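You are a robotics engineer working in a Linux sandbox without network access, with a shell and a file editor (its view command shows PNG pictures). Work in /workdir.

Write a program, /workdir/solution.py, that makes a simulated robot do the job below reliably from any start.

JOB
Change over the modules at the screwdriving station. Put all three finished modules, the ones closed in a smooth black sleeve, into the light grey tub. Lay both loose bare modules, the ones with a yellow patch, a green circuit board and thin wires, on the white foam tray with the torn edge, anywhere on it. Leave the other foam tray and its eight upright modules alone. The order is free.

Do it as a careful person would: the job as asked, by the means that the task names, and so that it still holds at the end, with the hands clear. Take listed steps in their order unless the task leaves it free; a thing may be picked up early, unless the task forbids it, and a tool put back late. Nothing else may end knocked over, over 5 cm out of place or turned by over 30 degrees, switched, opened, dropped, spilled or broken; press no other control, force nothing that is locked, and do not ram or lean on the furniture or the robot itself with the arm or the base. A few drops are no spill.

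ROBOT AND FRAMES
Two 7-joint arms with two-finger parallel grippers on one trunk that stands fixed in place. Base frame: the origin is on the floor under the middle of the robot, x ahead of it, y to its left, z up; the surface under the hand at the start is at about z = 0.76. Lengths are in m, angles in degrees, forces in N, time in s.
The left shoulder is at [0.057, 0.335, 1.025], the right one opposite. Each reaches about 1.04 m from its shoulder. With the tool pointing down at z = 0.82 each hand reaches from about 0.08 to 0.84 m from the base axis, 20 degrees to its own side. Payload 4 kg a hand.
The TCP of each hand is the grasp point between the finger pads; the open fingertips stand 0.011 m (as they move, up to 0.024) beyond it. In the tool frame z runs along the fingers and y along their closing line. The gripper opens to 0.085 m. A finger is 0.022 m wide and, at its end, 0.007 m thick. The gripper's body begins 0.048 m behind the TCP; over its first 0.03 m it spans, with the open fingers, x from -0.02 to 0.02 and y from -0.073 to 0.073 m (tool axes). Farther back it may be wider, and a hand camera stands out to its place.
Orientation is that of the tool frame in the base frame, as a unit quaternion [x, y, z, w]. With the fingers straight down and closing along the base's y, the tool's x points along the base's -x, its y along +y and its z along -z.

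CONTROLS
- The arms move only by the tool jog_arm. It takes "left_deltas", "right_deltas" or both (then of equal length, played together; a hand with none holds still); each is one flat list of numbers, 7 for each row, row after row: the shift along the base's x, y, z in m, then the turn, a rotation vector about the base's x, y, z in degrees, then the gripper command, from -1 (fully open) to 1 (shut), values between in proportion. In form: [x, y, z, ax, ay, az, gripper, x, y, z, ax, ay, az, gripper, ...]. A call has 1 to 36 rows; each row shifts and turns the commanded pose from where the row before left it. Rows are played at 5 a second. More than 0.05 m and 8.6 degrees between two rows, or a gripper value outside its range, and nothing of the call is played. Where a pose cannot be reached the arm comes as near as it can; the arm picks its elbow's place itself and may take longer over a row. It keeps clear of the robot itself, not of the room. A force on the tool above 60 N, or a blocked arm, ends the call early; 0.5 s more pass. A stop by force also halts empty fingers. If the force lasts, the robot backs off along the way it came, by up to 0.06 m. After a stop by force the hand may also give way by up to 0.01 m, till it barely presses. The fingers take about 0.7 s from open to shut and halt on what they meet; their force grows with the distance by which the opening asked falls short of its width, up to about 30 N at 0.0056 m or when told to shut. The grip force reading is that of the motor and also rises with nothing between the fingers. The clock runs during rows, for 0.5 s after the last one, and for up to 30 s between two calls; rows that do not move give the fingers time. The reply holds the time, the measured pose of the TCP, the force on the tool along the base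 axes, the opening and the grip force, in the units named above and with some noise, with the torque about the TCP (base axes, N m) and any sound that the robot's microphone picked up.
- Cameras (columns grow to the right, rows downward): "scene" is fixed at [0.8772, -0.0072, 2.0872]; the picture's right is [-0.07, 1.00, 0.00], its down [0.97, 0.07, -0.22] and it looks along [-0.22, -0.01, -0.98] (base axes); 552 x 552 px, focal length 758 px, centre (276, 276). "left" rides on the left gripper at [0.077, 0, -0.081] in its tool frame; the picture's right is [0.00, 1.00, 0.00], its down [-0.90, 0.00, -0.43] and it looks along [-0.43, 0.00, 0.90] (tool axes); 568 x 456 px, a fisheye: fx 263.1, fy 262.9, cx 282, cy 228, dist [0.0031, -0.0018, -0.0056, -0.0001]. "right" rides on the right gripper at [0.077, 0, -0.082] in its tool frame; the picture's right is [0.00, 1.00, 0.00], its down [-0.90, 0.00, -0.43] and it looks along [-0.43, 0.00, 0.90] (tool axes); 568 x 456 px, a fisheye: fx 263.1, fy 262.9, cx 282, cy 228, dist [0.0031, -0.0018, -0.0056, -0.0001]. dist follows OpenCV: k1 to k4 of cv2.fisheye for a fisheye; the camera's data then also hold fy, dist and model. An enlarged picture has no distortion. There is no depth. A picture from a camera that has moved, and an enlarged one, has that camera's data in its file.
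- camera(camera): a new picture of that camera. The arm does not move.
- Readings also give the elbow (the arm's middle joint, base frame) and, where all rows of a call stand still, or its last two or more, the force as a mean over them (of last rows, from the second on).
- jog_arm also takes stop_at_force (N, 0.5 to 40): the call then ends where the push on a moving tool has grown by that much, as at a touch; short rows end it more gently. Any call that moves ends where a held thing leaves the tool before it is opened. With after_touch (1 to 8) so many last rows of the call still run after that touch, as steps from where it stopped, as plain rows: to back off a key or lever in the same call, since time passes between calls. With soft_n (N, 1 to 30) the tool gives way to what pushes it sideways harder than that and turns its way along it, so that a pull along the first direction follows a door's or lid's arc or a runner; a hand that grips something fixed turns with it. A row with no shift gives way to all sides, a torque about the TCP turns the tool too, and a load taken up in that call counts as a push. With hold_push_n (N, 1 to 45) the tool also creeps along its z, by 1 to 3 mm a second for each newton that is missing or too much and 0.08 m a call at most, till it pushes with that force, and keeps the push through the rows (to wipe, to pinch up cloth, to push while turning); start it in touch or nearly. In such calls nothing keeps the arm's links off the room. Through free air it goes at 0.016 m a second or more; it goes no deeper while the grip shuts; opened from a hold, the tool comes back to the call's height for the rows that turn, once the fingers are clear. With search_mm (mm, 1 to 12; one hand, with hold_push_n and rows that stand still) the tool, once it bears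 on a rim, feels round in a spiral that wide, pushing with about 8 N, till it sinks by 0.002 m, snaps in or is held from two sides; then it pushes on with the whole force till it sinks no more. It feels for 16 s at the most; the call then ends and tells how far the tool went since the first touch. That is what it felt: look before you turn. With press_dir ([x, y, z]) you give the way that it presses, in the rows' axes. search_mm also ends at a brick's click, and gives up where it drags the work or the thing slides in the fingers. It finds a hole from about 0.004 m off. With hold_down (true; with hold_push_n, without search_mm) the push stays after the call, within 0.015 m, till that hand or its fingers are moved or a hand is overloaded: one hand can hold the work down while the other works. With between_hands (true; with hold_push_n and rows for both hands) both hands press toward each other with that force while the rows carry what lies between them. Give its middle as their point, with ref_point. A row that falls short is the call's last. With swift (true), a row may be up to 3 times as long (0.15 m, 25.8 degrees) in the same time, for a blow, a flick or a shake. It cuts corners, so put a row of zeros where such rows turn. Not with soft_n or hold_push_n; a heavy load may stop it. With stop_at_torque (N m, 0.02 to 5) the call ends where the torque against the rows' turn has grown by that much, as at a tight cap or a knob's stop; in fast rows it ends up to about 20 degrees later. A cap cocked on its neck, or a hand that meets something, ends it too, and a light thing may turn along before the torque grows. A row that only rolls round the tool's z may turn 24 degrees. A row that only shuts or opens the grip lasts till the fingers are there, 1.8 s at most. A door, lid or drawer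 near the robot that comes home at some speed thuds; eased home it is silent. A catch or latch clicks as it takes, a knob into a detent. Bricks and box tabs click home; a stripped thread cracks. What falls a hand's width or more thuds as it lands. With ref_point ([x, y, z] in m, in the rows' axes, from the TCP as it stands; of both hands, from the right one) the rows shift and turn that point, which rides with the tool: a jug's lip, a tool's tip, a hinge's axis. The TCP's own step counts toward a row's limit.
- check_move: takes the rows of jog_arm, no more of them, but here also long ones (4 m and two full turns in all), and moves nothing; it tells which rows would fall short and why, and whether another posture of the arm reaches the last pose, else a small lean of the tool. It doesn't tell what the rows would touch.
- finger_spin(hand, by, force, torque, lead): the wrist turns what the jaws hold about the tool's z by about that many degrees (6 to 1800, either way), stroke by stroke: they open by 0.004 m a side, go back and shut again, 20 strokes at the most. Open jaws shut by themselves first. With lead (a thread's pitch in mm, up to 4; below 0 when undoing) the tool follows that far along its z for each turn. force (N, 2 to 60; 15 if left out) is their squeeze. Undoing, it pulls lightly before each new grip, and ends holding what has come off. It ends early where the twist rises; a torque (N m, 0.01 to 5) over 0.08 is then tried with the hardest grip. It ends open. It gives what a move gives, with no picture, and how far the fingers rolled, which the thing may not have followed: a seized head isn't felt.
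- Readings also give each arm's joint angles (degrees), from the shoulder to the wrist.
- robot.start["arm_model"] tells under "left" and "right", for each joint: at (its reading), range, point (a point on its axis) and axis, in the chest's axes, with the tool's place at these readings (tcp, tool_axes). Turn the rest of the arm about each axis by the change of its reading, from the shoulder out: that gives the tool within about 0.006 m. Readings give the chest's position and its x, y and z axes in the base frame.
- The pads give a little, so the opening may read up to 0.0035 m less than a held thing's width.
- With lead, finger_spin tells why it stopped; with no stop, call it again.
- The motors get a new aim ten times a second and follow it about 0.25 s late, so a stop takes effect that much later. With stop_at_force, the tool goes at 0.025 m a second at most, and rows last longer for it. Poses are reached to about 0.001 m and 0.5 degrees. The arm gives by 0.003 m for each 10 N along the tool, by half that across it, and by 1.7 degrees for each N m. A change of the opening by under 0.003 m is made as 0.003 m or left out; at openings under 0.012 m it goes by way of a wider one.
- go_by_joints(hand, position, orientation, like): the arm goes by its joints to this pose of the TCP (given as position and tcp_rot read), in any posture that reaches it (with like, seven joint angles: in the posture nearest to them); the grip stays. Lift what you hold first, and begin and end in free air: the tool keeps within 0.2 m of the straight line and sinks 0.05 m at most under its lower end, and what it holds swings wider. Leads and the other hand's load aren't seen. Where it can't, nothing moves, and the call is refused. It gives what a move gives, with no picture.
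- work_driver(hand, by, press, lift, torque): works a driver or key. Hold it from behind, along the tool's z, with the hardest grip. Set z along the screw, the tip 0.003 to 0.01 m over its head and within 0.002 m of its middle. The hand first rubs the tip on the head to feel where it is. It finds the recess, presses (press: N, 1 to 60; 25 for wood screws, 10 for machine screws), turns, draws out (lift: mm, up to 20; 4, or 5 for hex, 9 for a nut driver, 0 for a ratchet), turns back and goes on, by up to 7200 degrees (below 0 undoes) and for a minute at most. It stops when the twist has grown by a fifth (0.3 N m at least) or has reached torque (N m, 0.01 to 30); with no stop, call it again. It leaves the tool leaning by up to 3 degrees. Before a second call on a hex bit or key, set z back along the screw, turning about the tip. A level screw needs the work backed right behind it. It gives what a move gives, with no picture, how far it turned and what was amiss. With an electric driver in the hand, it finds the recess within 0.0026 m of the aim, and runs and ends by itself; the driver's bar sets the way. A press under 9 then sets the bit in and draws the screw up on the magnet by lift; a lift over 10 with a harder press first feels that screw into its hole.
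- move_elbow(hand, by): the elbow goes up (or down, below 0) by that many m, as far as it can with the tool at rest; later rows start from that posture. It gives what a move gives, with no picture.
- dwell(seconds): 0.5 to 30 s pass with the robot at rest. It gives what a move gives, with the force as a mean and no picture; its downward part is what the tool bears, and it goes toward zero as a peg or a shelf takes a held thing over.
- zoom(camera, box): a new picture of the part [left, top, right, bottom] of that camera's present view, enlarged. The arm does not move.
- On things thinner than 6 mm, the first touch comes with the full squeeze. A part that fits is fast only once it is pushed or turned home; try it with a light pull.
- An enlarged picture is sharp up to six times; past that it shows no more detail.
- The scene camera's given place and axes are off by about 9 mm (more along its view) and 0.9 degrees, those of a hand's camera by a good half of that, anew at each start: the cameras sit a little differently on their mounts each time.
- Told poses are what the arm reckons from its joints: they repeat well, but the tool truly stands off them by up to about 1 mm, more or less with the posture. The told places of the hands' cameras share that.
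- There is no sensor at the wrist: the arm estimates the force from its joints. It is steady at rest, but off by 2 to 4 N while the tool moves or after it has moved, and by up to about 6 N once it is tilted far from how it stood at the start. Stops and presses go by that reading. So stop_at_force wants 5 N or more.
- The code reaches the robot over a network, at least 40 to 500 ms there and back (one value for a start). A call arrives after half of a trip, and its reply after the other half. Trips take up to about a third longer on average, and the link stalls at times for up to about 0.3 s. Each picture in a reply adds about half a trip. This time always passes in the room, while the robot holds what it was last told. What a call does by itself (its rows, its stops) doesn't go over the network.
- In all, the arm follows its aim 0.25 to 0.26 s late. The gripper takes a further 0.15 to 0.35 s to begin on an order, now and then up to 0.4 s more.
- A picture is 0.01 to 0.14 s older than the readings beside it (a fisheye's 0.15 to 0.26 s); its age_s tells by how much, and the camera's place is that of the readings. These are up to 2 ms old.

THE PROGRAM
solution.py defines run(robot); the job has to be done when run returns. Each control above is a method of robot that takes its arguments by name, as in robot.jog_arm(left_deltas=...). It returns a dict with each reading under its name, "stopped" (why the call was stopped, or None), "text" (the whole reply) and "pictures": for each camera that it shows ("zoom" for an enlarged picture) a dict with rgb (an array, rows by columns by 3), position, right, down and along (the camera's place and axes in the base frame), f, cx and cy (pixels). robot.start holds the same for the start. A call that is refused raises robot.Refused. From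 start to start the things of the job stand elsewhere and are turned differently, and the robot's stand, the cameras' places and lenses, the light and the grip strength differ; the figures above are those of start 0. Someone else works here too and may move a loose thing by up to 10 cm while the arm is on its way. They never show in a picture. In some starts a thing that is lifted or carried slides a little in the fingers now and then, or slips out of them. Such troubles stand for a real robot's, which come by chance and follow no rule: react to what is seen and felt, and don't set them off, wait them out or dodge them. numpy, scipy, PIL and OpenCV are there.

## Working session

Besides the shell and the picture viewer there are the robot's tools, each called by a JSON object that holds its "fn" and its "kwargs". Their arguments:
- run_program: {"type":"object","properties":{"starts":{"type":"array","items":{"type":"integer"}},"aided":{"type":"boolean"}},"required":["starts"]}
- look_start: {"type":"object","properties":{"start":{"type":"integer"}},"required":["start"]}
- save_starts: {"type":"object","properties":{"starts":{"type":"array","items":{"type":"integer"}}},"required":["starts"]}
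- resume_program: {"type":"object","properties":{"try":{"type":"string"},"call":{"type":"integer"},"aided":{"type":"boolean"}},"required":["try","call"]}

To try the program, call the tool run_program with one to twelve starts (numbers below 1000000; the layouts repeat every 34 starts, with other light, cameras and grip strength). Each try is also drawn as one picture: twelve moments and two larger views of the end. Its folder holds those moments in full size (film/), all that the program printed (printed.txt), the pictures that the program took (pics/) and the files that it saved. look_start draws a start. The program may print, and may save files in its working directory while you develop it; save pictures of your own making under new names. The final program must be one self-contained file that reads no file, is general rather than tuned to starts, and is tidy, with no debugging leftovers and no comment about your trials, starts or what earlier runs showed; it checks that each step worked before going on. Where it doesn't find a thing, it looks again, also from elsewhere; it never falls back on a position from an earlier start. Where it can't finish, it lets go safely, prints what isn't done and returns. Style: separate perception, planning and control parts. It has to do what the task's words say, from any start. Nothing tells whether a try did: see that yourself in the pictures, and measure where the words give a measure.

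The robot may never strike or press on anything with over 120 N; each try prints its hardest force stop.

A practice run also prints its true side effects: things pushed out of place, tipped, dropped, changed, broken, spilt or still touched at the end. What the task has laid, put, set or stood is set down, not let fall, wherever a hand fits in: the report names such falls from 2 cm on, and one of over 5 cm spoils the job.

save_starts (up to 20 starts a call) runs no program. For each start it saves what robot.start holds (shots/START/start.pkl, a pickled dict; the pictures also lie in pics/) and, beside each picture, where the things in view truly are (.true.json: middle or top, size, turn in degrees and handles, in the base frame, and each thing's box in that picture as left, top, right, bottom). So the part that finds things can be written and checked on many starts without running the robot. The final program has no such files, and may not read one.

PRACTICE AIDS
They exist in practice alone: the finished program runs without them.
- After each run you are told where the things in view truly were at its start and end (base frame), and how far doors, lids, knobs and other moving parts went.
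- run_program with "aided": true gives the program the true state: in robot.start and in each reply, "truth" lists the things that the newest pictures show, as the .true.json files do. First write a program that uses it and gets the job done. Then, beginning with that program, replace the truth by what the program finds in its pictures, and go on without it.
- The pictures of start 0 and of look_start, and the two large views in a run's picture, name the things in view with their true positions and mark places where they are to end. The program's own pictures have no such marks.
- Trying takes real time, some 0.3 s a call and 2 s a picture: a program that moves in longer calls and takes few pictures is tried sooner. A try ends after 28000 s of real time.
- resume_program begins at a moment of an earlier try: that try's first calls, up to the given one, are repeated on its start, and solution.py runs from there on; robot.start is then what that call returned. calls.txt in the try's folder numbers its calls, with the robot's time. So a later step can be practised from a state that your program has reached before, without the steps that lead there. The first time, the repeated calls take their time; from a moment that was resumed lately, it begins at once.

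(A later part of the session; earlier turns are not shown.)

View /workdir/pics/m0.png

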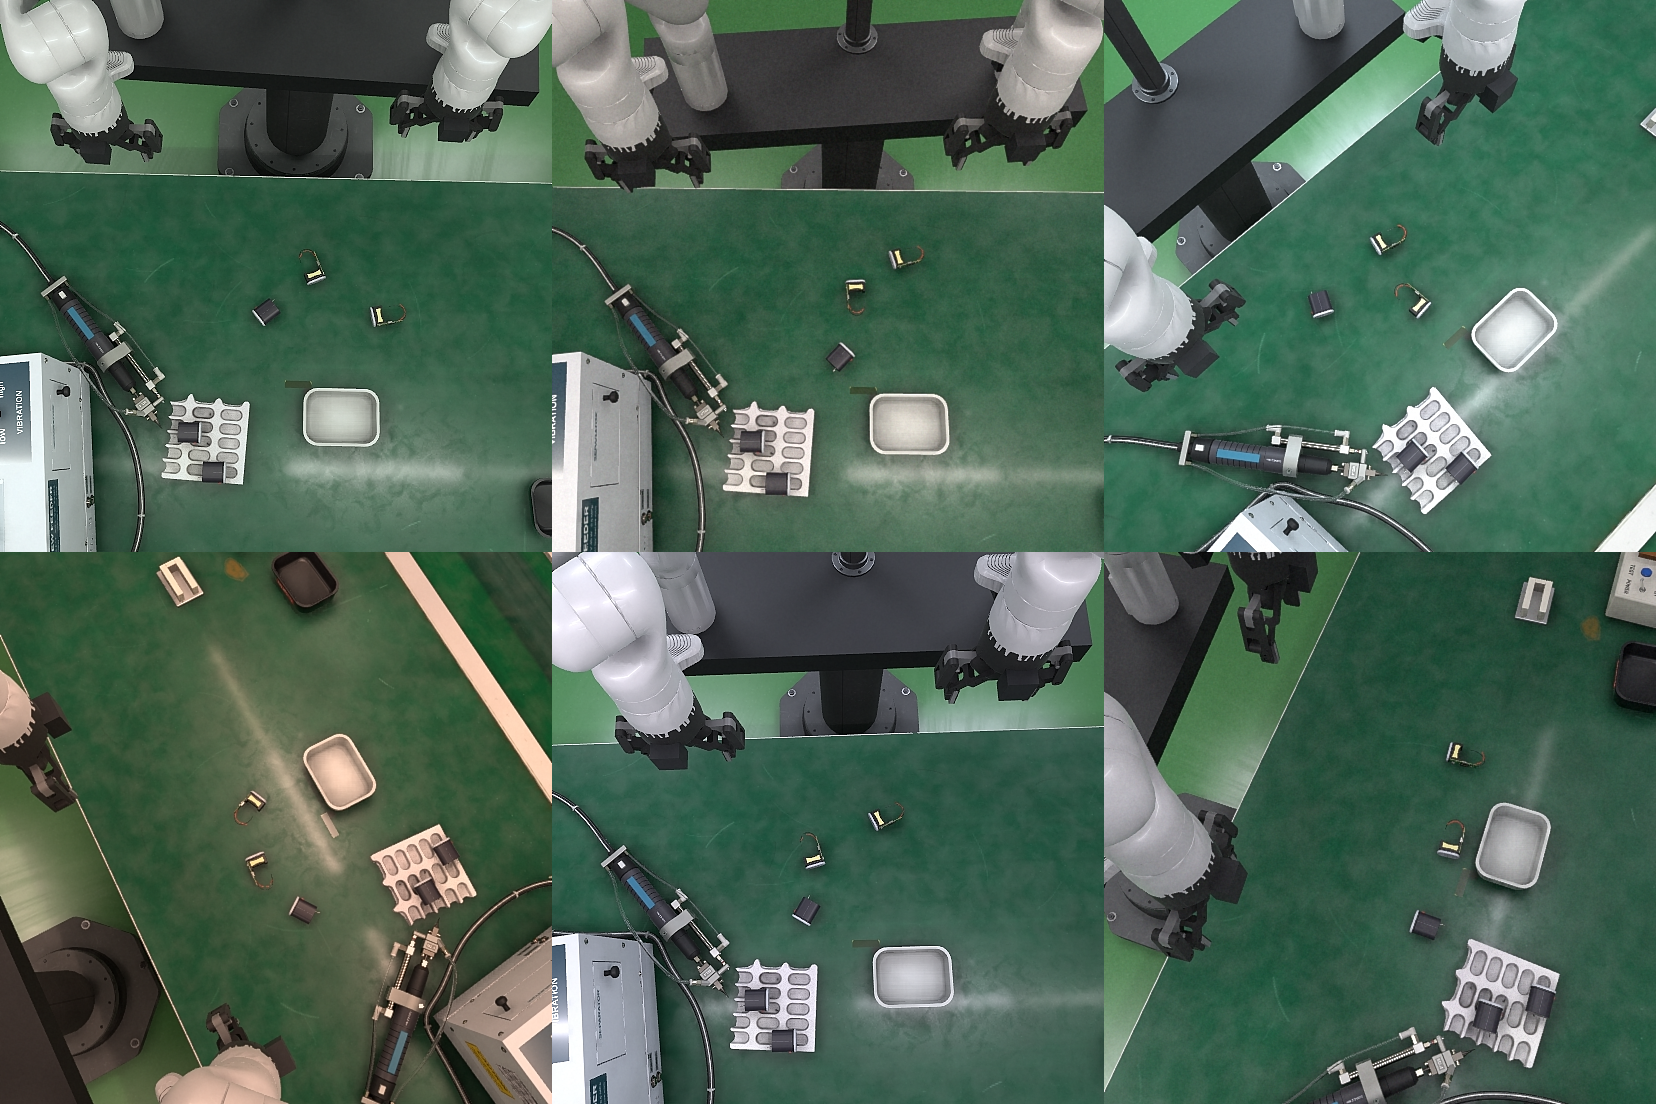

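View /workdir/pics/m6.png

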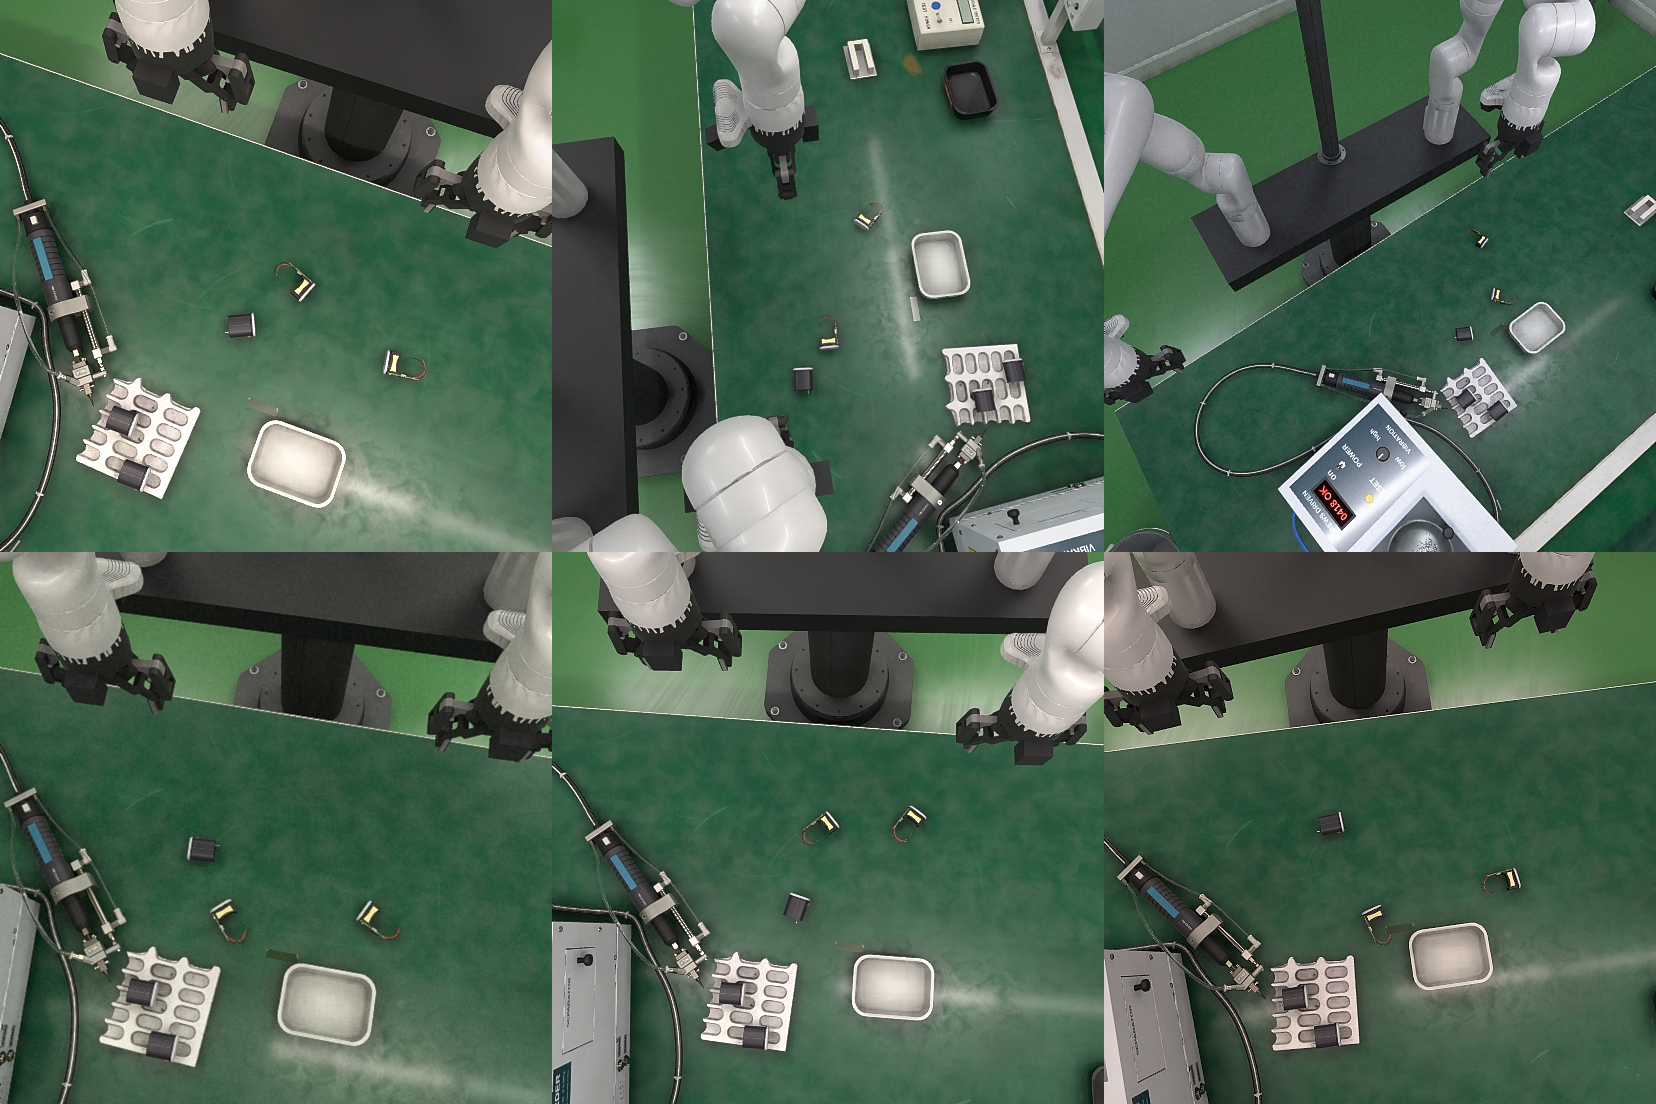

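View /workdir/pics/m12.png

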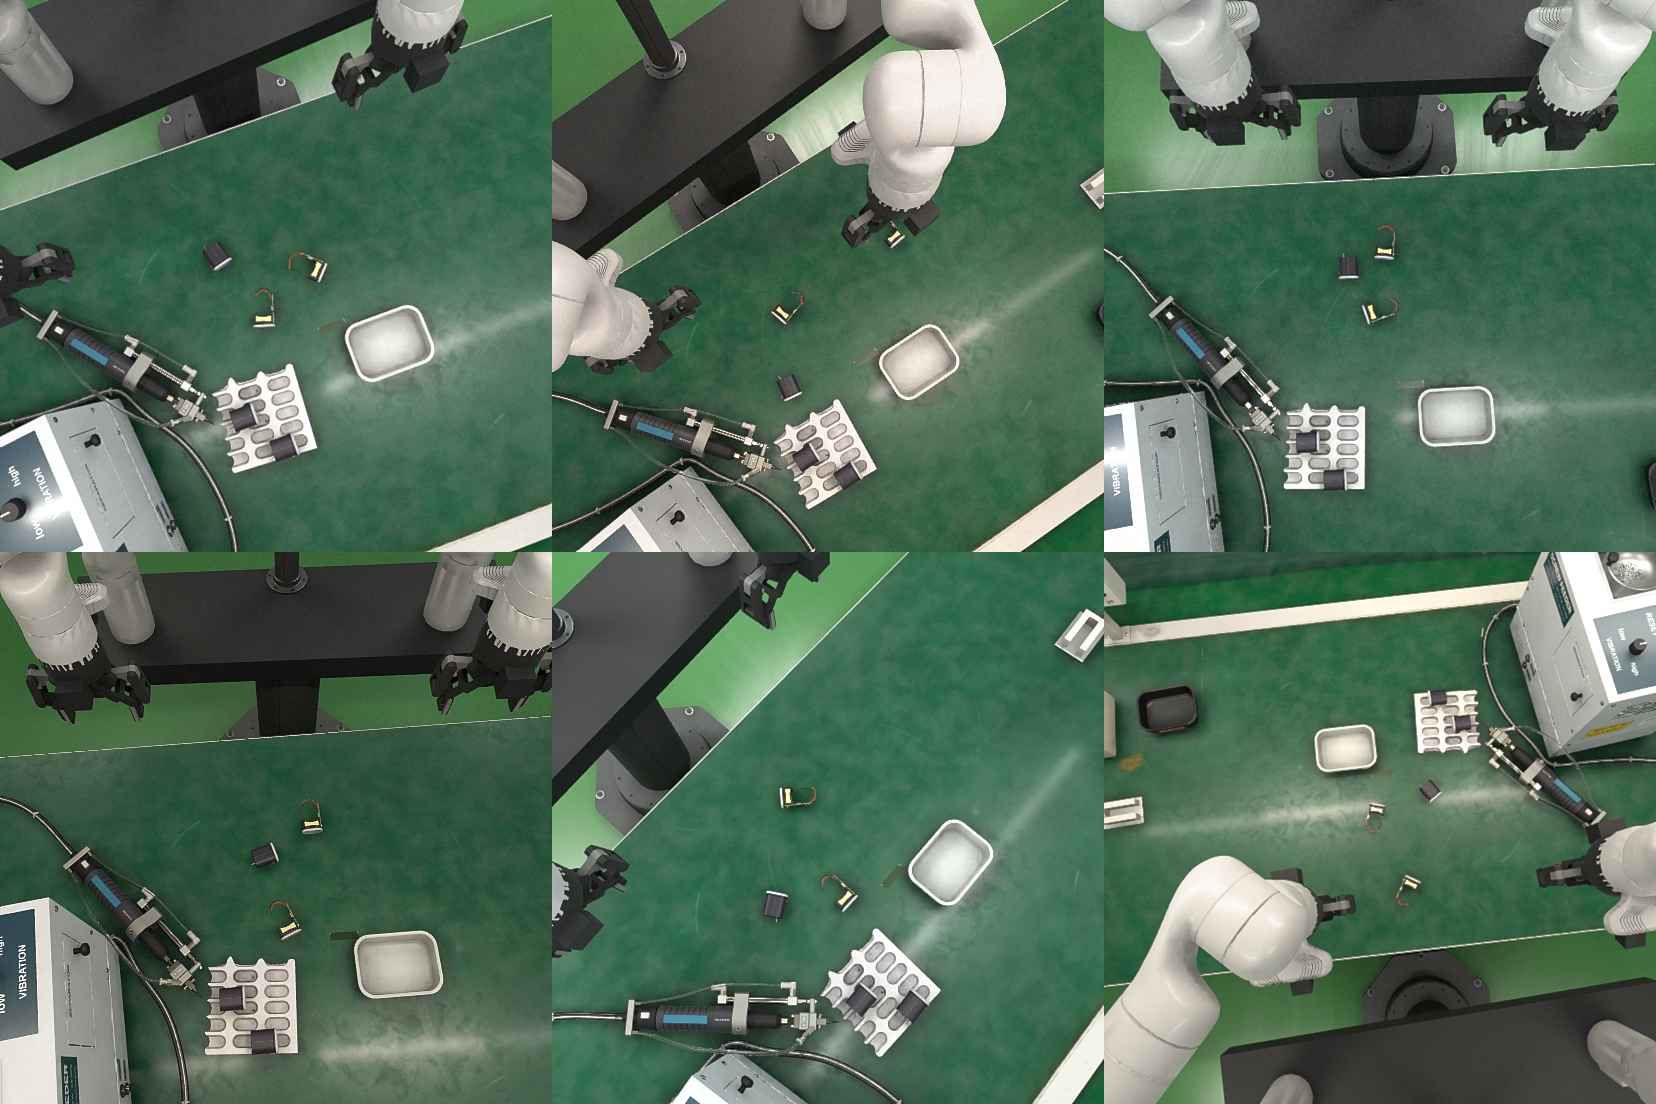

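```bash
cd /workdir; python3 -c "
import pickle,json
for s in range(20):
    d=pickle.load(open(f'shots/{s}/start.pkl','rb'))
    t=json.load(open(f'shots/{s}/pics/000_scene.true.json'))['things']
    p=d['pictures']['scene']
    print(s,'cam',p['position'],p['f'],p['rgb'].shape,'L',d['left_position'],'R',d['right_position'],d['chest position'], round(d['pictures']['left']['f']), d['pictures']['left']['rgb'].shape)
    o=[]
    for x in t:
        n=x['name']
        if 'module' in n or 'tub' in n.split() or 'tray' in n or n in('auto-feed screwdriver','separator door'):
            o.append(f\"{n[:6]} {x.get('centre',x.get('top'))} {x.get('yaw')} {x.get('size',[0])[0]}\")
    print('    ','; '.join(sorted(o)))
"
```

```text
0 cam [ 0.8772 -0.0072  2.0872] 758.3 (552, 552, 3) L [0.4177, 0.1915, 1.091] R [0.4715, -0.2688, 1.0668] [0.0001, -0.0, 1.0247] 263 (456, 568, 3)
     auto-f [0.726, -0.303, 0.782] -137.0 0.33; electr [0.549, 0.035, 0.769] -154.0 0.065; electr [0.629, 0.18, 0.769] 104.0 0.062; finish [0.859, -0.157, 0.783] -87.0 0.047; finish [0.921, -0.11, 0.783] -87.0 0.047; pass t [0.816, 0.102, 0.777] -87.0 0.125; separa [0.863, -0.323, 0.974] None 0; sleeve [0.638, -0.035, 0.769] 132.0 0.047; torn f [0.871, -0.122, 0.774] -91.0 0.1
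1 cam [ 0.8032 -0.1265  1.729 ] 557.4 (552, 552, 3) L [0.4444, 0.1193, 1.0792] R [0.4327, -0.3271, 1.0572] [0.0001, -0.0001, 1.0249] 263 (456, 568, 3)
     auto-f [0.622, -0.382, 0.782] -145.0 0.33; electr [0.465, 0.044, 0.769] 102.0 0.062; electr [0.539, -0.057, 0.769] -1.0 0.065; finish [0.773, -0.255, 0.783] -95.0 0.047; finish [0.841, -0.216, 0.783] -95.0 0.047; pass t [0.765, 0.008, 0.777] -95.0 0.125; separa [0.755, -0.421, 0.974] None 0; sleeve [0.645, -0.098, 0.769] -48.0 0.047; torn f [0.79, -0.222, 0.774] -98.0 0.1
2 cam [ 0.7256 -0.1427  1.7274] 586.1 (552, 552, 3) L [0.4993, 0.2139, 1.0482] R [0.4945, -0.2249, 1.0407] [-0.0001, 0.0001, 1.0248] 263 (456, 568, 3)
     auto-f [0.632, -0.269, 0.782] -141.0 0.33; electr [0.491, 0.099, 0.769] 77.0 0.062; electr [0.593, 0.048, 0.769] -176.0 0.065; finish [0.775, -0.133, 0.783] -91.0 0.047; finish [0.84, -0.09, 0.783] -91.0 0.047; pass t [0.75, 0.129, 0.777] -91.0 0.125; separa [0.767, -0.299, 0.974] None 0; sleeve [0.491, -0.066, 0.769] 154.0 0.047; torn f [0.789, -0.099, 0.774] -95.0 0.1
3 cam [ 0.556  -0.1775  1.7349] 557.1 (552, 552, 3) L [0.4311, 0.1595, 1.0812] R [0.4722, -0.2692, 1.0092] [-0.0, 0.0, 1.0247] 263 (456, 568, 3)
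     auto-f [0.701, -0.35, 0.782] -141.0 0.33; electr [0.612, -0.04, 0.769] -96.0 0.065; electr [0.646, 0.071, 0.769] -157.0 0.062; finish [0.844, -0.214, 0.783] -91.0 0.047; finish [0.909, -0.171, 0.783] -91.0 0.047; pass t [0.819, 0.048, 0.777] -91.0 0.125; separa [0.836, -0.38, 0.974] None 0; sleeve [0.644, -0.136, 0.769] -57.0 0.047; torn f [0.859, -0.18, 0.774] -95.0 0.1
4 cam [ 0.7585 -0.0552  1.7545] 573.9 (552, 552, 3) L [0.4374, 0.1411, 1.1073] R [0.4883, -0.2386, 1.0665] [-0.0, -0.0002, 1.0247] 263 (456, 568, 3)
     auto-f [0.674, -0.337, 0.782] -140.0 0.33; electr [0.503, 0.039, 0.769] 114.0 0.062; electr [0.561, -0.101, 0.769] -165.0 0.065; finish [0.814, -0.198, 0.783] -90.0 0.047; finish [0.878, -0.154, 0.783] -90.0 0.047; pass t [0.784, 0.063, 0.777] -90.0 0.125; separa [0.809, -0.365, 0.974] None 0; sleeve [0.666, -0.109, 0.769] 148.0 0.047; torn f [0.828, -0.164, 0.774] -94.0 0.1
5 cam [ 0.7105 -0.394   1.6805] 611.2 (552, 552, 3) L [0.4528, 0.08, 1.0717] R [0.4758, -0.2626, 1.0259] [0.0002, -0.0001, 1.0249] 263 (456, 568, 3)
     auto-f [0.668, -0.411, 0.782] -145.0 0.33; electr [0.713, 0.128, 0.769] -2.0 0.062; electr [0.719, -0.022, 0.769] 89.0 0.065; finish [0.82, -0.284, 0.783] -95.0 0.047; finish [0.888, -0.246, 0.783] -95.0 0.047; pass t [0.812, -0.022, 0.777] -95.0 0.125; separa [0.801, -0.45, 0.974] None 0; sleeve [0.712, -0.172, 0.769] -7.0 0.047; torn f [0.831, -0.252, 0.767] -99.0 0.134; torn f [0.837, -0.252, 0.774] -99.0 0.1
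6 cam [ 0.6829 -0.0119  1.7779] 671.4 (552, 552, 3) L [0.4367, 0.1443, 1.0563] R [0.418, -0.1908, 1.1094] [-0.0, 0.0, 1.025] 263 (456, 568, 3)
     auto-f [0.659, -0.333, 0.782] -141.0 0.33; electr [0.523, -0.026, 0.769] -113.0 0.065; electr [0.593, 0.177, 0.769] 97.0 0.062; finish [0.802, -0.197, 0.783] -91.0 0.047; finish [0.867, -0.154, 0.783] -91.0 0.047; pass t [0.777, 0.064, 0.777] -91.0 0.125; separa [0.794, -0.364, 0.974] None 0; sleeve [0.616, -0.079, 0.769] -66.0 0.047; torn f [0.817, -0.163, 0.774] -95.0 0.1
7 cam [ 0.5222 -0.2663  1.7528] 550.9 (552, 552, 3) L [0.5171, 0.1662, 1.0301] R [0.4668, -0.2777, 1.0688] [0.0001, -0.0, 1.0248] 263 (456, 568, 3)
     auto-f [0.66, -0.343, 0.782] -142.0 0.33; electr [0.552, -0.037, 0.769] 87.0 0.065; electr [0.671, 0.185, 0.769] 45.0 0.062; finish [0.804, -0.208, 0.783] -92.0 0.047; finish [0.87, -0.166, 0.783] -92.0 0.047; pass t [0.781, 0.054, 0.777] -92.0 0.125; separa [0.795, -0.374, 0.974] None 0; sleeve [0.495, -0.121, 0.769] -97.0 0.047; torn f [0.819, -0.174, 0.774] -95.0 0.1
8 cam [ 0.7685 -0.3669  1.8647] 445.1 (552, 552, 3) L [0.4248, 0.175, 1.1031] R [0.4148, -0.6439, 1.0119] [0.0002, -0.0003, 1.0246] 263 (456, 568, 3)
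     electr [0.433, 0.181, 0.769] -161.0 0.062; electr [0.615, 0.134, 0.769] 41.0 0.065; finish [0.767, -0.119, 0.783] -88.0 0.047; finish [0.83, -0.072, 0.783] -88.0 0.047; pass t [0.726, 0.141, 0.777] -88.0 0.125; sleeve [0.634, -0.019, 0.769] -117.0 0.047; torn f [0.78, -0.084, 0.774] -91.0 0.1
9 cam [0.8444 0.0392 1.7229] 649.6 (552, 552, 3) L [0.4931, 0.2287, 1.0118] R [0.5015, -0.2101, 1.0217] [-0.0, -0.0001, 1.0249] 263 (456, 568, 3)
     auto-f [0.688, -0.297, 0.782] -141.0 0.33; electr [0.679, 0.164, 0.769] 62.0 0.062; electr [0.715, -0.052, 0.769] 41.0 0.065; finish [0.831, -0.161, 0.783] -91.0 0.047; finish [0.897, -0.118, 0.783] -91.0 0.047; pass t [0.807, 0.1, 0.777] -91.0 0.125; separa [0.823, -0.328, 0.974] None 0; sleeve [0.611, -0.112, 0.769] 92.0 0.047; torn f [0.84, -0.128, 0.767] -95.0 0.134; torn f [0.846, -0.128, 0.774] -95.0 0.1
10 cam [ 0.7383 -0.0146  1.7745] 598.7 (552, 552, 3) L [0.5007, 0.2126, 1.0236] R [0.4138, -0.2004, 1.0737] [0.0001, 0.0, 1.0249] 263 (456, 568, 3)
     auto-f [0.703, -0.306, 0.782] -143.0 0.33; electr [0.567, 0.114, 0.769] -37.0 0.062; electr [0.579, -0.038, 0.769] -50.0 0.065; finish [0.85, -0.174, 0.783] -93.0 0.047; finish [0.917, -0.134, 0.783] -93.0 0.047; pass t [0.834, 0.088, 0.777] -93.0 0.125; sleeve [0.712, -0.073, 0.769] -17.0 0.047; torn f [0.866, -0.141, 0.774] -97.0 0.1
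11 cam [ 0.8016 -0.1575  1.7542] 588.8 (552, 552, 3) L [0.4396, 0.135, 1.0723] R [0.4394, -0.3197, 1.0588] [0.0, 0.0001, 1.0248] 263 (456, 568, 3)
     auto-f [0.668, -0.422, 0.782] -147.0 0.33; electr [0.729, 0.081, 0.769] -90.0 0.062; electr [0.748, -0.137, 0.769] 10.0 0.065; finish [0.823, -0.301, 0.783] -97.0 0.047; finish [0.893, -0.265, 0.783] -97.0 0.047; pass t [0.824, -0.038, 0.777] -97.0 0.125; separa [0.799, -0.466, 0.974] None 0; sleeve [0.556, -0.176, 0.769] -92.0 0.047; torn f [0.841, -0.269, 0.774] -100.0 0.1
12 cam [ 0.6929 -0.1434  1.7181] 568.3 (552, 552, 3) L [0.4478, 0.1048, 1.0648] R [0.4883, -0.394, 1.022] [0.0001, 0.0001, 1.025] 263 (456, 568, 3)
     auto-f [0.601, -0.373, 0.782] -144.0 0.33; electr [0.568, -0.048, 0.769] -137.0 0.062; electr [0.601, -0.141, 0.769] 158.0 0.065; finish [0.75, -0.244, 0.783] -94.0 0.047; finish [0.818, -0.205, 0.783] -94.0 0.047; pass t [0.739, 0.018, 0.777] -94.0 0.125; separa [0.734, -0.41, 0.974] None 0; sleeve [0.487, -0.178, 0.769] -169.0 0.047; torn f [0.766, -0.211, 0.774] -98.0 0.1
13 cam [ 0.6495 -0.1302  1.7526] 533.2 (552, 552, 3) L [0.5396, 0.0633, 1.0651] R [0.4696, -0.2743, 1.0351] [0.0, -0.0001, 1.0247] 263 (456, 568, 3)
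     auto-f [0.59, -0.381, 0.782] -146.0 0.33; electr [0.512, -0.111, 0.769] 101.0 0.065; electr [0.514, 0.121, 0.769] -178.0 0.062; finish [0.743, -0.256, 0.783] -96.0 0.047; finish [0.811, -0.218, 0.783] -96.0 0.047; pass t [0.738, 0.007, 0.777] -96.0 0.125; separa [0.722, -0.421, 0.974] None 0; sleeve [0.625, -0.203, 0.769] 166.0 0.047; torn f [0.754, -0.224, 0.767] -99.0 0.134; torn f [0.76, -0.223, 0.774] -99.0 0.1
14 cam [ 0.6971 -0.0592  1.7827] 558.4 (552, 552, 3) L [0.4318, 0.1578, 1.0982] R [0.4086, -0.2105, 1.0918] [-0.0, -0.0, 1.0249] 263 (456, 568, 3)
     auto-f [0.705, -0.326, 0.782] -139.0 0.33; electr [0.493, -0.033, 0.769] 173.0 0.062; electr [0.616, -0.044, 0.769] 107.0 0.065; finish [0.842, -0.184, 0.783] -89.0 0.047; finish [0.906, -0.139, 0.783] -89.0 0.047; pass t [0.807, 0.076, 0.777] -89.0 0.125; sleeve [0.535, -0.102, 0.769] 179.0 0.047; torn f [0.855, -0.15, 0.774] -92.0 0.1
15 cam [ 0.9257 -0.0439  1.6839] 566.2 (552, 552, 3) L [0.4917, 0.232, 1.0458] R [0.4679, -0.2762, 1.0224] [0.0001, 0.0, 1.0249] 263 (456, 568, 3)
     auto-f [0.696, -0.27, 0.782] -138.0 0.33; electr [0.524, 0.016, 0.769] -176.0 0.062; electr [0.704, -0.039, 0.769] -155.0 0.065; finish [0.83, -0.124, 0.783] -88.0 0.047; finish [0.892, -0.078, 0.783] -88.0 0.047; pass t [0.788, 0.135, 0.777] -88.0 0.125; separa [0.832, -0.291, 0.974] None 0; sleeve [0.596, -0.07, 0.769] -72.0 0.047; torn f [0.842, -0.09, 0.774] -91.0 0.1
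16 cam [ 0.7616 -0.1949  1.7273] 587.9 (552, 552, 3) L [0.4296, 0.1642, 1.0689] R [0.5067, -0.2951, 1.0507] [-0.0, 0.0, 1.0247] 263 (456, 568, 3)
     auto-f [0.674, -0.308, 0.782] -143.0 0.33; electr [0.534, 0.027, 0.769] 44.0 0.062; electr [0.684, -0.062, 0.769] 176.0 0.065; finish [0.82, -0.176, 0.783] -93.0 0.047; finish [0.887, -0.135, 0.783] -93.0 0.047; pass t [0.803, 0.086, 0.777] -93.0 0.125; separa [0.808, -0.342, 0.974] None 0; sleeve [0.622, -0.145, 0.769] -63.0 0.047; torn f [0.836, -0.142, 0.774] -96.0 0.1
17 cam [0.4122 0.0634 1.7682] 478.5 (552, 552, 3) L [0.4194, 0.1886, 1.0861] R [0.4119, -0.2041, 1.1044] [0.0002, 0.0001, 1.0248] 263 (456, 568, 3)
     auto-f [0.624, -0.288, 0.782] -143.0 0.33; electr [0.428, 0.027, 0.769] 145.0 0.065; electr [0.595, 0.068, 0.769] 160.0 0.062; finish [0.771, -0.156, 0.783] -93.0 0.047; finish [0.837, -0.115, 0.783] -93.0 0.047; pass t [0.753, 0.106, 0.777] -93.0 0.125; separa [0.758, -0.322, 0.974] None 0; sleeve [0.638, -0.059, 0.769] 30.0 0.047; torn f [0.786, -0.123, 0.774] -96.0 0.1
18 cam [ 0.8425 -0.3016  1.7054] 548.4 (552, 552, 3) L [0.518, 0.1628, 1.0284] R [0.42, -0.345, 1.0906] [0.0, -0.0001, 1.0246] 263 (456, 568, 3)
     auto-f [0.677, -0.381, 0.782] -144.0 0.33; electr [0.519, -0.048, 0.769] -168.0 0.062; electr [0.614, -0.133, 0.769] -135.0 0.065; finish [0.826, -0.251, 0.783] -94.0 0.047; finish [0.893, -0.211, 0.783] -94.0 0.047; pass t [0.812, 0.011, 0.777] -94.0 0.125; separa [0.811, -0.417, 0.974] None 0; sleeve [0.71, -0.181, 0.769] 125.0 0.047; torn f [0.842, -0.218, 0.774] -97.0 0.1
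19 cam [ 0.8342 -0.0814  1.7116] 564.1 (552, 552, 3) L [0.4292, 0.1633, 1.0993] R [0.5104, -0.3642, 1.0248] [-0.0, -0.0, 1.0248] 263 (456, 568, 3)
     auto-f [0.658, -0.351, 0.782] -146.0 0.33; electr [0.55, -0.061, 0.769] -21.0 0.065; electr [0.698, 0.084, 0.769] -84.0 0.062; finish [0.811, -0.226, 0.783] -96.0 0.047; finish [0.879, -0.189, 0.783] -96.0 0.047; pass t [0.806, 0.036, 0.777] -96.0 0.125; separa [0.79, -0.392, 0.974] None 0; sleeve [0.623, -0.127, 0.769] -64.0 0.047; torn f [0.822, -0.194, 0.767] -99.0 0.134; torn f [0.828, -0.194, 0.774] -99.0 0.1
```

```bash
cd /workdir; mkdir -p dev; cat > dev/lib0.py <<'EOF'
import numpy as np, pickle, time
from scipy.spatial.transform import Rotation as Rot
def tool_rot(az, tilt, spin=0):
    """camera outward; az heading of the lean, tilt from vertical, spin about tool z"""
    base = Rot.from_matrix(np.array([[1,0,0],[0,-1,0],[0,0,-1.]]))
    return Rot.from_euler('z',az,degrees=True)*Rot.from_euler('y',-tilt,degrees=True)*base*Rot.from_euler('z',spin,degrees=True)
class R:
    def __init__(s,robot):
        s.r=robot; s.last=robot.start; s.g={'left':-1,'right':-1}; s.n=0
    def pose(s,h): return np.array(s.last[h+'_position']),Rot.from_quat(s.last[h+'_tcp_rot'])
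    def rows(s,h,p,q,step=0.04,ang=8):
        p0,q0=s.pose(h); d=np.array(p)-p0; rv=(q*q0.inv()).as_rotvec(degrees=True)
        n=max(1,int(np.ceil(max(np.linalg.norm(d)/step,np.linalg.norm(rv)/ang))))
        return [list(d/n)+list(rv/n)+[s.g[h]] for i in range(n)]
    def move(s,h,p,q,step=0.04,**k):
        rows=s.rows(h,p,q,step)
        while rows:
            s.last=s.r.jog_arm(**{h+'_deltas':[float(x) for r in rows[:36] for x in r]},**k); rows=rows[36:]
        p1,q1=s.pose(h)
        print(h,'t',s.last['time_s'],'err',np.round(p1-p,4),round(np.degrees((q1*q.inv()).magnitude()),2),s.last['stopped'],s.last[h+'_joint angles'],list(s.last.get('pictures',{})))
    def gbj(s,h,p,q,like=None):
        k={} if like is None else {'like':like}
        s.last=s.r.go_by_joints(hand=h,position=[float(x) for x in p],orientation=[float(x) for x in q.as_quat()],**k)
        print(s.last['text'])
    def grip(s,h,g,n=4):
        s.g[h]=g
        s.last=s.r.jog_arm(**{h+'_deltas':[0,0,0,0,0,0,g]*n}); print('grip',g,s.last[h+'_grip_width'],s.last[h+'_grip_force'],s.last['time_s'])
def proj(pic,P):
    d=np.asarray(P,float)-pic['position']; x,y,z=d@pic['right'],d@pic['down'],d@pic['along']
    if pic.get('model')=='fisheye':
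        r=np.hypot(x,y); t=np.arctan2(r,z); k=pic['dist']; td=t*(1+k[0]*t**2+k[1]*t**4+k[2]*t**6+k[3]*t**8); s=td/np.maximum(r,1e-9)
        return np.stack([pic['cx']+pic['f']*x*s,pic['cy']+pic['fy']*y*s],-1)
    return np.stack([pic['cx']+pic['f']*x/z,pic['cy']+pic.get('fy',pic['f'])*y/z],-1)
EOF
cat dev/lib0.py > solution.py; cat >> solution.py <<'EOF'
def run(robot):
    r=R(robot)
    sc=robot.start['pictures']['scene']
    for P in [(0.871,-0.122,0.774),(0.816,0.102,0.777),(0.6,0.0,0.77)]:
        u,v=proj(sc,P); z=robot.zoom(camera='scene',box=[int(u-55),int(v-55),int(u+55),int(v+55)])
        print(z['text'], {k:(b.shape if k=='rgb' else b) for k,b in z['pictures']['zoom'].items()})
    print(robot.check_move(right_deltas=[0.1,0,0,0,0,0,-1, 0.5,0,0,0,0,0,-1])['text'])
    r.gbj('right',[0.6,-0.15,0.98],tool_rot(10,25))
    r.move('right',[0.62,-0.03,0.90],tool_rot(20,25))
    print(r.last['text'])
    r.move('right',[0.55,0.03,0.83],tool_rot(20,25))
    r.move('right',[0.64,-0.035,0.83],tool_rot(20,25))
    r.move('right',[0.78,0.08,0.90],tool_rot(20,35))
    r.move('right',[0.83,-0.12,0.90],tool_rot(10,35))
    r.move('right',[0.87,-0.12,0.85],tool_rot(3,40))
    print(r.last['text'])
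    r.move('right',[0.6,-0.05,0.9],tool_rot(0,0))
    r.gbj('left',[0.6,0.18,0.95],Rot.from_euler('z',-90,degrees=True)*tool_rot(0,80))
    robot.camera(camera='left')
    robot.camera(camera='scene')
EOF
```

```text
(no output)
```

{"fn": "run_program", "kwargs": {"starts": [0], "aided": true}}

```text
start 0: the program ran to its end; ended at 25 s after 15 calls; force stops 0; side effects: none; picture: runs/002_start0/film.png
truly, at the start (base frame, m): finished module middle [0.859, -0.157, 0.783], turned -87.0 degrees; pass tub middle [0.816, 0.102, 0.777], turned -87.0 degrees; finished module middle [0.921, -0.11, 0.783], turned -87.0 degrees; sleeved module middle [0.638, -0.035, 0.769], turned 132.0 degrees; electronics module middle [0.629, 0.18, 0.769], turned 104.0 degrees; torn foam tray top [0.871, -0.122, 0.774], turned -91.0 degrees; electronics module middle [0.549, 0.035, 0.769], turned -154.0 degrees; screwdriver direction switch middle [0.64, -0.394, 0.8], slid to -0.004 (shut -0.004, open 0.004); screwdriver trigger middle [0.688, -0.356, 0.803], turned to -0.0 degrees (shut 0.0, open 3.0); clear screw tube middle [0.749, -0.348, 0.823]; auto-feed screwdriver middle [0.726, -0.303, 0.782], turned -137.0 degrees; separator door middle [0.863, -0.323, 0.974], turned to 0.0 degrees (shut 0.0, open 110.0); feeder power switch middle [0.835, -0.463, 1.075], turned to 24.0 degrees (shut -24.0, open 24.0)
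truly, at the end (base frame, m): finished module middle [0.859, -0.157, 0.783], turned -87.0 degrees; pass tub middle [0.816, 0.102, 0.777], turned -87.0 degrees; finished module middle [0.921, -0.11, 0.783], turned -87.0 degrees; sleeved module middle [0.638, -0.035, 0.769], turned 132.0 degrees; electronics module middle [0.629, 0.18, 0.769], turned 104.0 degrees; torn foam tray top [0.871, -0.122, 0.774], turned -91.0 degrees; electronics module middle [0.549, 0.035, 0.769], turned -154.0 degrees; tape strip middle [0.763, 0.027, 0.76], turned -88.0 degrees; plastic crumb middle [0.826, -0.122, 0.767], turned -17.0 degrees; torn foam tray middle [0.866, -0.123, 0.767], turned -91.0 degrees; auto-feed screwdriver middle [0.726, -0.303, 0.782], turned -137.0 degrees; screwdriver trigger middle [0.688, -0.356, 0.803], turned to -0.0 degrees (shut 0.0, open 3.0); clear screw tube middle [0.749, -0.348, 0.823]; screwdriver direction switch middle [0.64, -0.394, 0.8], slid to -0.004 (shut -0.004, open 0.004); separator door middle [0.863, -0.323, 0.974], turned to 0.0 degrees (shut 0.0, open 110.0)
truly, parts that move: screwdriver direction switch slides from -4 (shut) to 4 (open) mm: -4 at the start, -4 to -4 on the way, -4 at the end; screwdriver trigger turns from 0 (shut) to 3 (open) degrees: -0 at the start, -0 to -0 on the way, -0 at the end; separator door turns from 0 (shut) to 110 (open) degrees: 0 at the start, 0 to 0 on the way, 0 at the end; feeder power switch turns from -24 (shut) to 24 (open) degrees: 24 at the start, 24 to 24 on the way, 24 at the end; manual feed button slides from 0 (shut) to 2 (open) mm: -0 at the start, -0 to -0 on the way, -0 at the end
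4, 0.4, -1.5]
right_wrist_torque: [0.18, -0.16, -0.25]
right_grip_width: 0.0851
right_grip_force: 0.2
right_joint angles: [40.3, 36.9, 16.6, 89.2, -11.9, 31.0, -0.6]
right_elbow: [0.2569, -0.1698, 1.3598]
right joints allow a turn about the tool's z of: [210.0, -230.0]
chest position: [0.0001, -0.0, 1.0247]
chest axes: [[1.0, 0.0, 0.0], [0.0, 1.0, 0.0], [0.0, 0.0, 1.0]]
right t 12.3 err [0.0009 0.001  0.0008] 0.2 None [52.7, 41.4, 19.1, 97.9, -12.4, 18.9, -9.9] []
right t 13.4 err [-0.001  -0.0003 -0.0012] 0.08 None [35.5, 44.3, 11.5, 90.0, -11.5, 21.8, 0.9] []
right t 15.0 err [ 0.0001  0.0004 -0.0003] 0.41 None [39.4, 58.3, 19.2, 50.3, -12.5, 39.0, -6.8] []
right t 17.4 err [ 0.      0.0011 -0.0007] 0.38 None [23.3, 52.8, 14.8, 62.1, -14.0, 31.3, 1.9] []
right t 19.1 err [-0.0003 -0.0024 -0.0005] 0.25 None [26.7, 60.9, 21.3, 58.7, -15.0, 23.8, -7.9] []
time_s: 19.1
left_position: [0.4176, 0.1915, 1.091]
left_tcp_rot: [0.001, 1.0, 0.0, 0.0]
left_contact_force: [1.5, 1.2, -2.3]
left_wrist_torque: [-0.24, 0.3, 0.13]
left_grip_width: 0.0851
left_grip_force: 0.1
left_joint angles: [-28.4, 23.3, -72.9, 85.8, 22.3, 87.1, 135.8]
left_elbow: [0.197, 0.415, 1.414]
right_position: [0.8697, -0.1224, 0.8495]
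right_tcp_rot: [0.939, 0.023, 0.343, -0.008]
right_contact_force: [-0.3, 3.4, 0.8]
right_wrist_torque: [-0.24, -0.03, -0.33]
right_grip_width: 0.0851
right_grip_force: 0.0
right_joint angles: [26.7, 60.9, 21.3, 58.7, -15.0, 23.8, -7.9]
right_elbow: [0.3919, -0.1699, 1.2281]
right joints allow a turn about the tool's z of: [190.0, -230.0]
chest position: [0.0001, -0.0, 1.0247]
chest axes: [[1.0, 0.0, 0.0], [0.0, 1.0, 0.0], [0.0, 0.0, 1.0]]
right t 21.4 err [-0.0002  0.0002  0.0008] 0.36 None [36.5, 48.0, 20.5, 61.7, -15.9, 72.8, -17.4] []
time_s: 24.5
left_position: [0.5999, 0.1798, 0.9503]
left_tcp_rot: [-0.541, 0.541, -0.455, -0.455]
left_contact_force: [1.3, -0.3, 0.9]
left_wrist_torque: [-0.11, 0.2, -0.05]
left_grip_width: 0.0851
left_grip_force: 0.1
left_joint angles: [-44.0, 75.8, -60.3, 80.1, -23.7, 61.0, 113.7]
left_elbow: [0.3459, 0.6189, 1.133]
right_position: [0.6001, -0.0501, 0.9001]
right_tcp_rot: [1.0, 0.002, -0.001, -0.001]
right_contact_force: [-0.6, 1.1, 0.4]
right_wrist_torque: [-0.29, -0.2, 0.04]
right_grip_width: 0.0851
right_grip_force: 0.2
right_joint angles: [36.5, 48.1, 20.5, 61.5, -15.9, 72.9, -17.4]
right_elbow: [0.3169, -0.1478, 1.304]
chest position: [0.0001, -0.0, 1.0247]
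chest axes: [[1.0, 0.0, 0.0], [0.0, 1.0, 0.0], [0.0, 0.0, 1.0]]
```

```bash
cd /workdir; ls -R runs/002_start0; head -70 runs/002_start0/printed.txt; cat runs/002_start0/calls.txt
```

```text
runs/002_start0:
calls.txt
film
film.png
pics
printed.txt
solution.py

runs/002_start0/film:
00_0s.png
01_8s.png
02_8s.png
03_13s.png
04_13s.png
05_19s.png
06_19s.png
07_25s.png
08_25s.png
09_25s.png
10_25s.png
11_25s.png

runs/002_start0/pics:
000_left.json
000_left.png
000_right.json
000_right.png
000_scene.json
000_scene.png
001_zoom.json
001_zoom.png
002_zoom.json
002_zoom.png
003_zoom.json
003_zoom.png
018_left.json
018_left.png
019_scene.json
019_scene.png
5.02 times; it has an f, cx and cy of its own {'position': array([ 0.8772, -0.0072,  2.0872]), 'right': array([-0.0681,  0.9977,  0.    ]), 'down': array([ 0.9737,  0.0665, -0.2178]), 'along': array([-0.2173, -0.0148, -0.976 ]), 'f': 3805.3, 'cx': 617.2, 'cy': -526.9, 'age_s': 0.03, 'rgb': (552, 552, 3)}
5.02 times; it has an f, cx and cy of its own {'position': array([ 0.8772, -0.0072,  2.0872]), 'right': array([-0.0681,  0.9977,  0.    ]), 'down': array([ 0.9737,  0.0665, -0.2178]), 'along': array([-0.2173, -0.0148, -0.976 ]), 'f': 3805.3, 'cx': -55.2, 'cy': -406.5, 'age_s': 0.044, 'rgb': (552, 552, 3)}
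5.02 times; it has an f, cx and cy of its own {'position': array([ 0.8772, -0.0072,  2.0872]), 'right': array([-0.0681,  0.9977,  0.    ]), 'down': array([ 0.9737,  0.0665, -0.2178]), 'along': array([-0.2173, -0.0148, -0.976 ]), 'f': 3805.3, 'cx': 205.7, 'cy': 230.8, 'age_s': 0.023, 'rgb': (552, 552, 3)}
right hand would fall short: row 2 (row 2: joint 4, 6 at its end (1 is at the shoulder); short by 0.369 m and 0.0 degrees; no clear posture reaches the last pose from here)
time_s: 8.3
left_position: [0.4176, 0.1915, 1.091]
left_tcp_rot: [0.001, 1.0, 0.0, 0.0]
left_contact_force: [0.0, 1.1, -0.4]
left_wrist_torque: [-0.18, -0.02, 0.04]
left_grip_width: 0.0851
left_grip_force: 0.1
left_joint angles: [-28.4, 23.3, -72.9, 85.8, 22.3, 87.1, 135.8]
left_elbow: [0.197, 0.415, 1.414]
right_position: [0.5998, -0.1497, 0.9797]
right_tcp_rot: [0.972, 0.088, 0.217, -0.018]
right_contact_force: [-2.4, 2.1, -1.0]
right_wrist_torque: [-0.08, -0.28, -0.25]
right_grip_width: 0.0851
right_grip_force: 0.0
right_joint angles: [37.3, 23.7, 23.3, 96.5, -9.8, 36.9, -0.9]
right_elbow: [0.1999, -0.2309, 1.409]
chest position: [0.0001, -0.0, 1.0247]
chest axes: [[1.0, 0.0, 0.0], [0.0, 1.0, 0.0], [0.0, 0.0, 1.0]]
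right t 10.4 err [ 0.0003 -0.0011  0.0011] 0.57 None [40.3, 36.9, 16.6, 89.2, -11.9, 31.0, -0.6] []
time_s: 10.4
left_position: [0.4177, 0.1915, 1.091]
left_tcp_rot: [0.001, 1.0, 0.0, 0.0]
left_contact_force: [-0.3, -0.7, -0.1]
left_wrist_torque: [0.11, -0.07, 0.05]
left_grip_width: 0.0851
left_grip_force: 0.1
left_joint angles: [-28.4, 23.3, -72.9, 85.8, 22.3, 87.2, 135.8]
left_elbow: [0.197, 0.415, 1.414]
right_position: [0.6203, -0.0311, 0.9011]
right_tcp_rot: [0.963, 0.166, 0.21, -0.038]
right_contact_force: [-0.4, 0.4, -1.5]
right_wrist_torque: [0.18, -0.16, -0.25]
right_grip_width: 0.0851
right_grip_force: 0.2
right_joint angles: [40.3, 36.9, 16.6, 89.2, -11.9, 31.0, -0.6]
right_elbow: [0.2569, -0.1698, 1.3598]
right joints allow a turn about the tool's z of: [210.0, -230.0]
chest position: [0.0001, -0.0, 1.0247]
chest axes: [[1.0, 0.0, 0.0], [0.0, 1.0, 0.0], [0.0, 0.0, 1.0]]
right t 12.3 err [0.0009 0.001  0.0008] 0.2 None [52.7, 41.4, 19.1, 97.9, -12.4, 18.9, -9.9] []
right t 13.4 err [-0.001  -0.0003 -0.0012] 0.08 None [35.5, 44.3, 11.5, 90.0, -11.5, 21.8, 0.9] []
right t 15.0 err [ 0.0001  0.0004 -0.0003] 0.41 None [39.4, 58.3, 19.2, 50.3, -12.5, 39.0, -6.8] []
right t 17.4 err [ 0.      0.0011 -0.0007] 0.38 None [23.3, 52.8, 14.8, 62.1, -14.0, 31.3, 1.9] []
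right t 19.1 err [-0.0003 -0.0024 -0.0005] 0.25 None [26.7, 60.9, 21.3, 58.7, -15.0, 23.8, -7.9] []
time_s: 19.1
left_position: [0.4176, 0.1915, 1.091]
left_tcp_rot: [0.001, 1.0, 0.0, 0.0]
left_contact_force: [1.5, 1.2, -2.3]
left_wrist_torque: [-0.24, 0.3, 0.13]
left_grip_width: 0.0851
left_grip_force: 0.1
left_joint angles: [-28.4, 23.3, -72.9, 85.8, 22.3, 87.1, 135.8]
left_elbow: [0.197, 0.415, 1.414]
right_position: [0.8697, -0.1224, 0.8495]
right_tcp_rot: [0.939, 0.023, 0.343, -0.008]
right_contact_force: [-0.3, 3.4, 0.8]
right_wrist_torque: [-0.24, -0.03, -0.33]
right_grip_width: 0.0851
right_grip_force: 0.0
right_joint angles: [26.7, 60.9, 21.3, 58.7, -15.0, 23.8, -7.9]
right_elbow: [0.3919, -0.1699, 1.2281]
right joints allow a turn about the tool's z of: [190.0, -230.0]
chest position: [0.0001, -0.0, 1.0247]
chest axes: [[1.0, 0.0, 0.0], [0.0, 1.0, 0.0], [0.0, 0.0, 1.0]]
right t 21.4 err [-0.0002  0.0002  0.0008] 0.36 None [36.5, 48.0, 20.5, 61.7, -15.9, 72.8, -17.4] []
1 0.1 s zoom
2 0.1 s zoom
3 0.2 s zoom
4 0.3 s check_move
5 8.3 s go_by_joints
6 10.4 s jog_arm
7 12.3 s jog_arm
8 13.4 s jog_arm
9 15.0 s jog_arm
10 17.4 s jog_arm
11 19.1 s jog_arm
12 21.4 s jog_arm
13 24.5 s go_by_joints
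14 24.6 s camera
15 24.6 s camera
```

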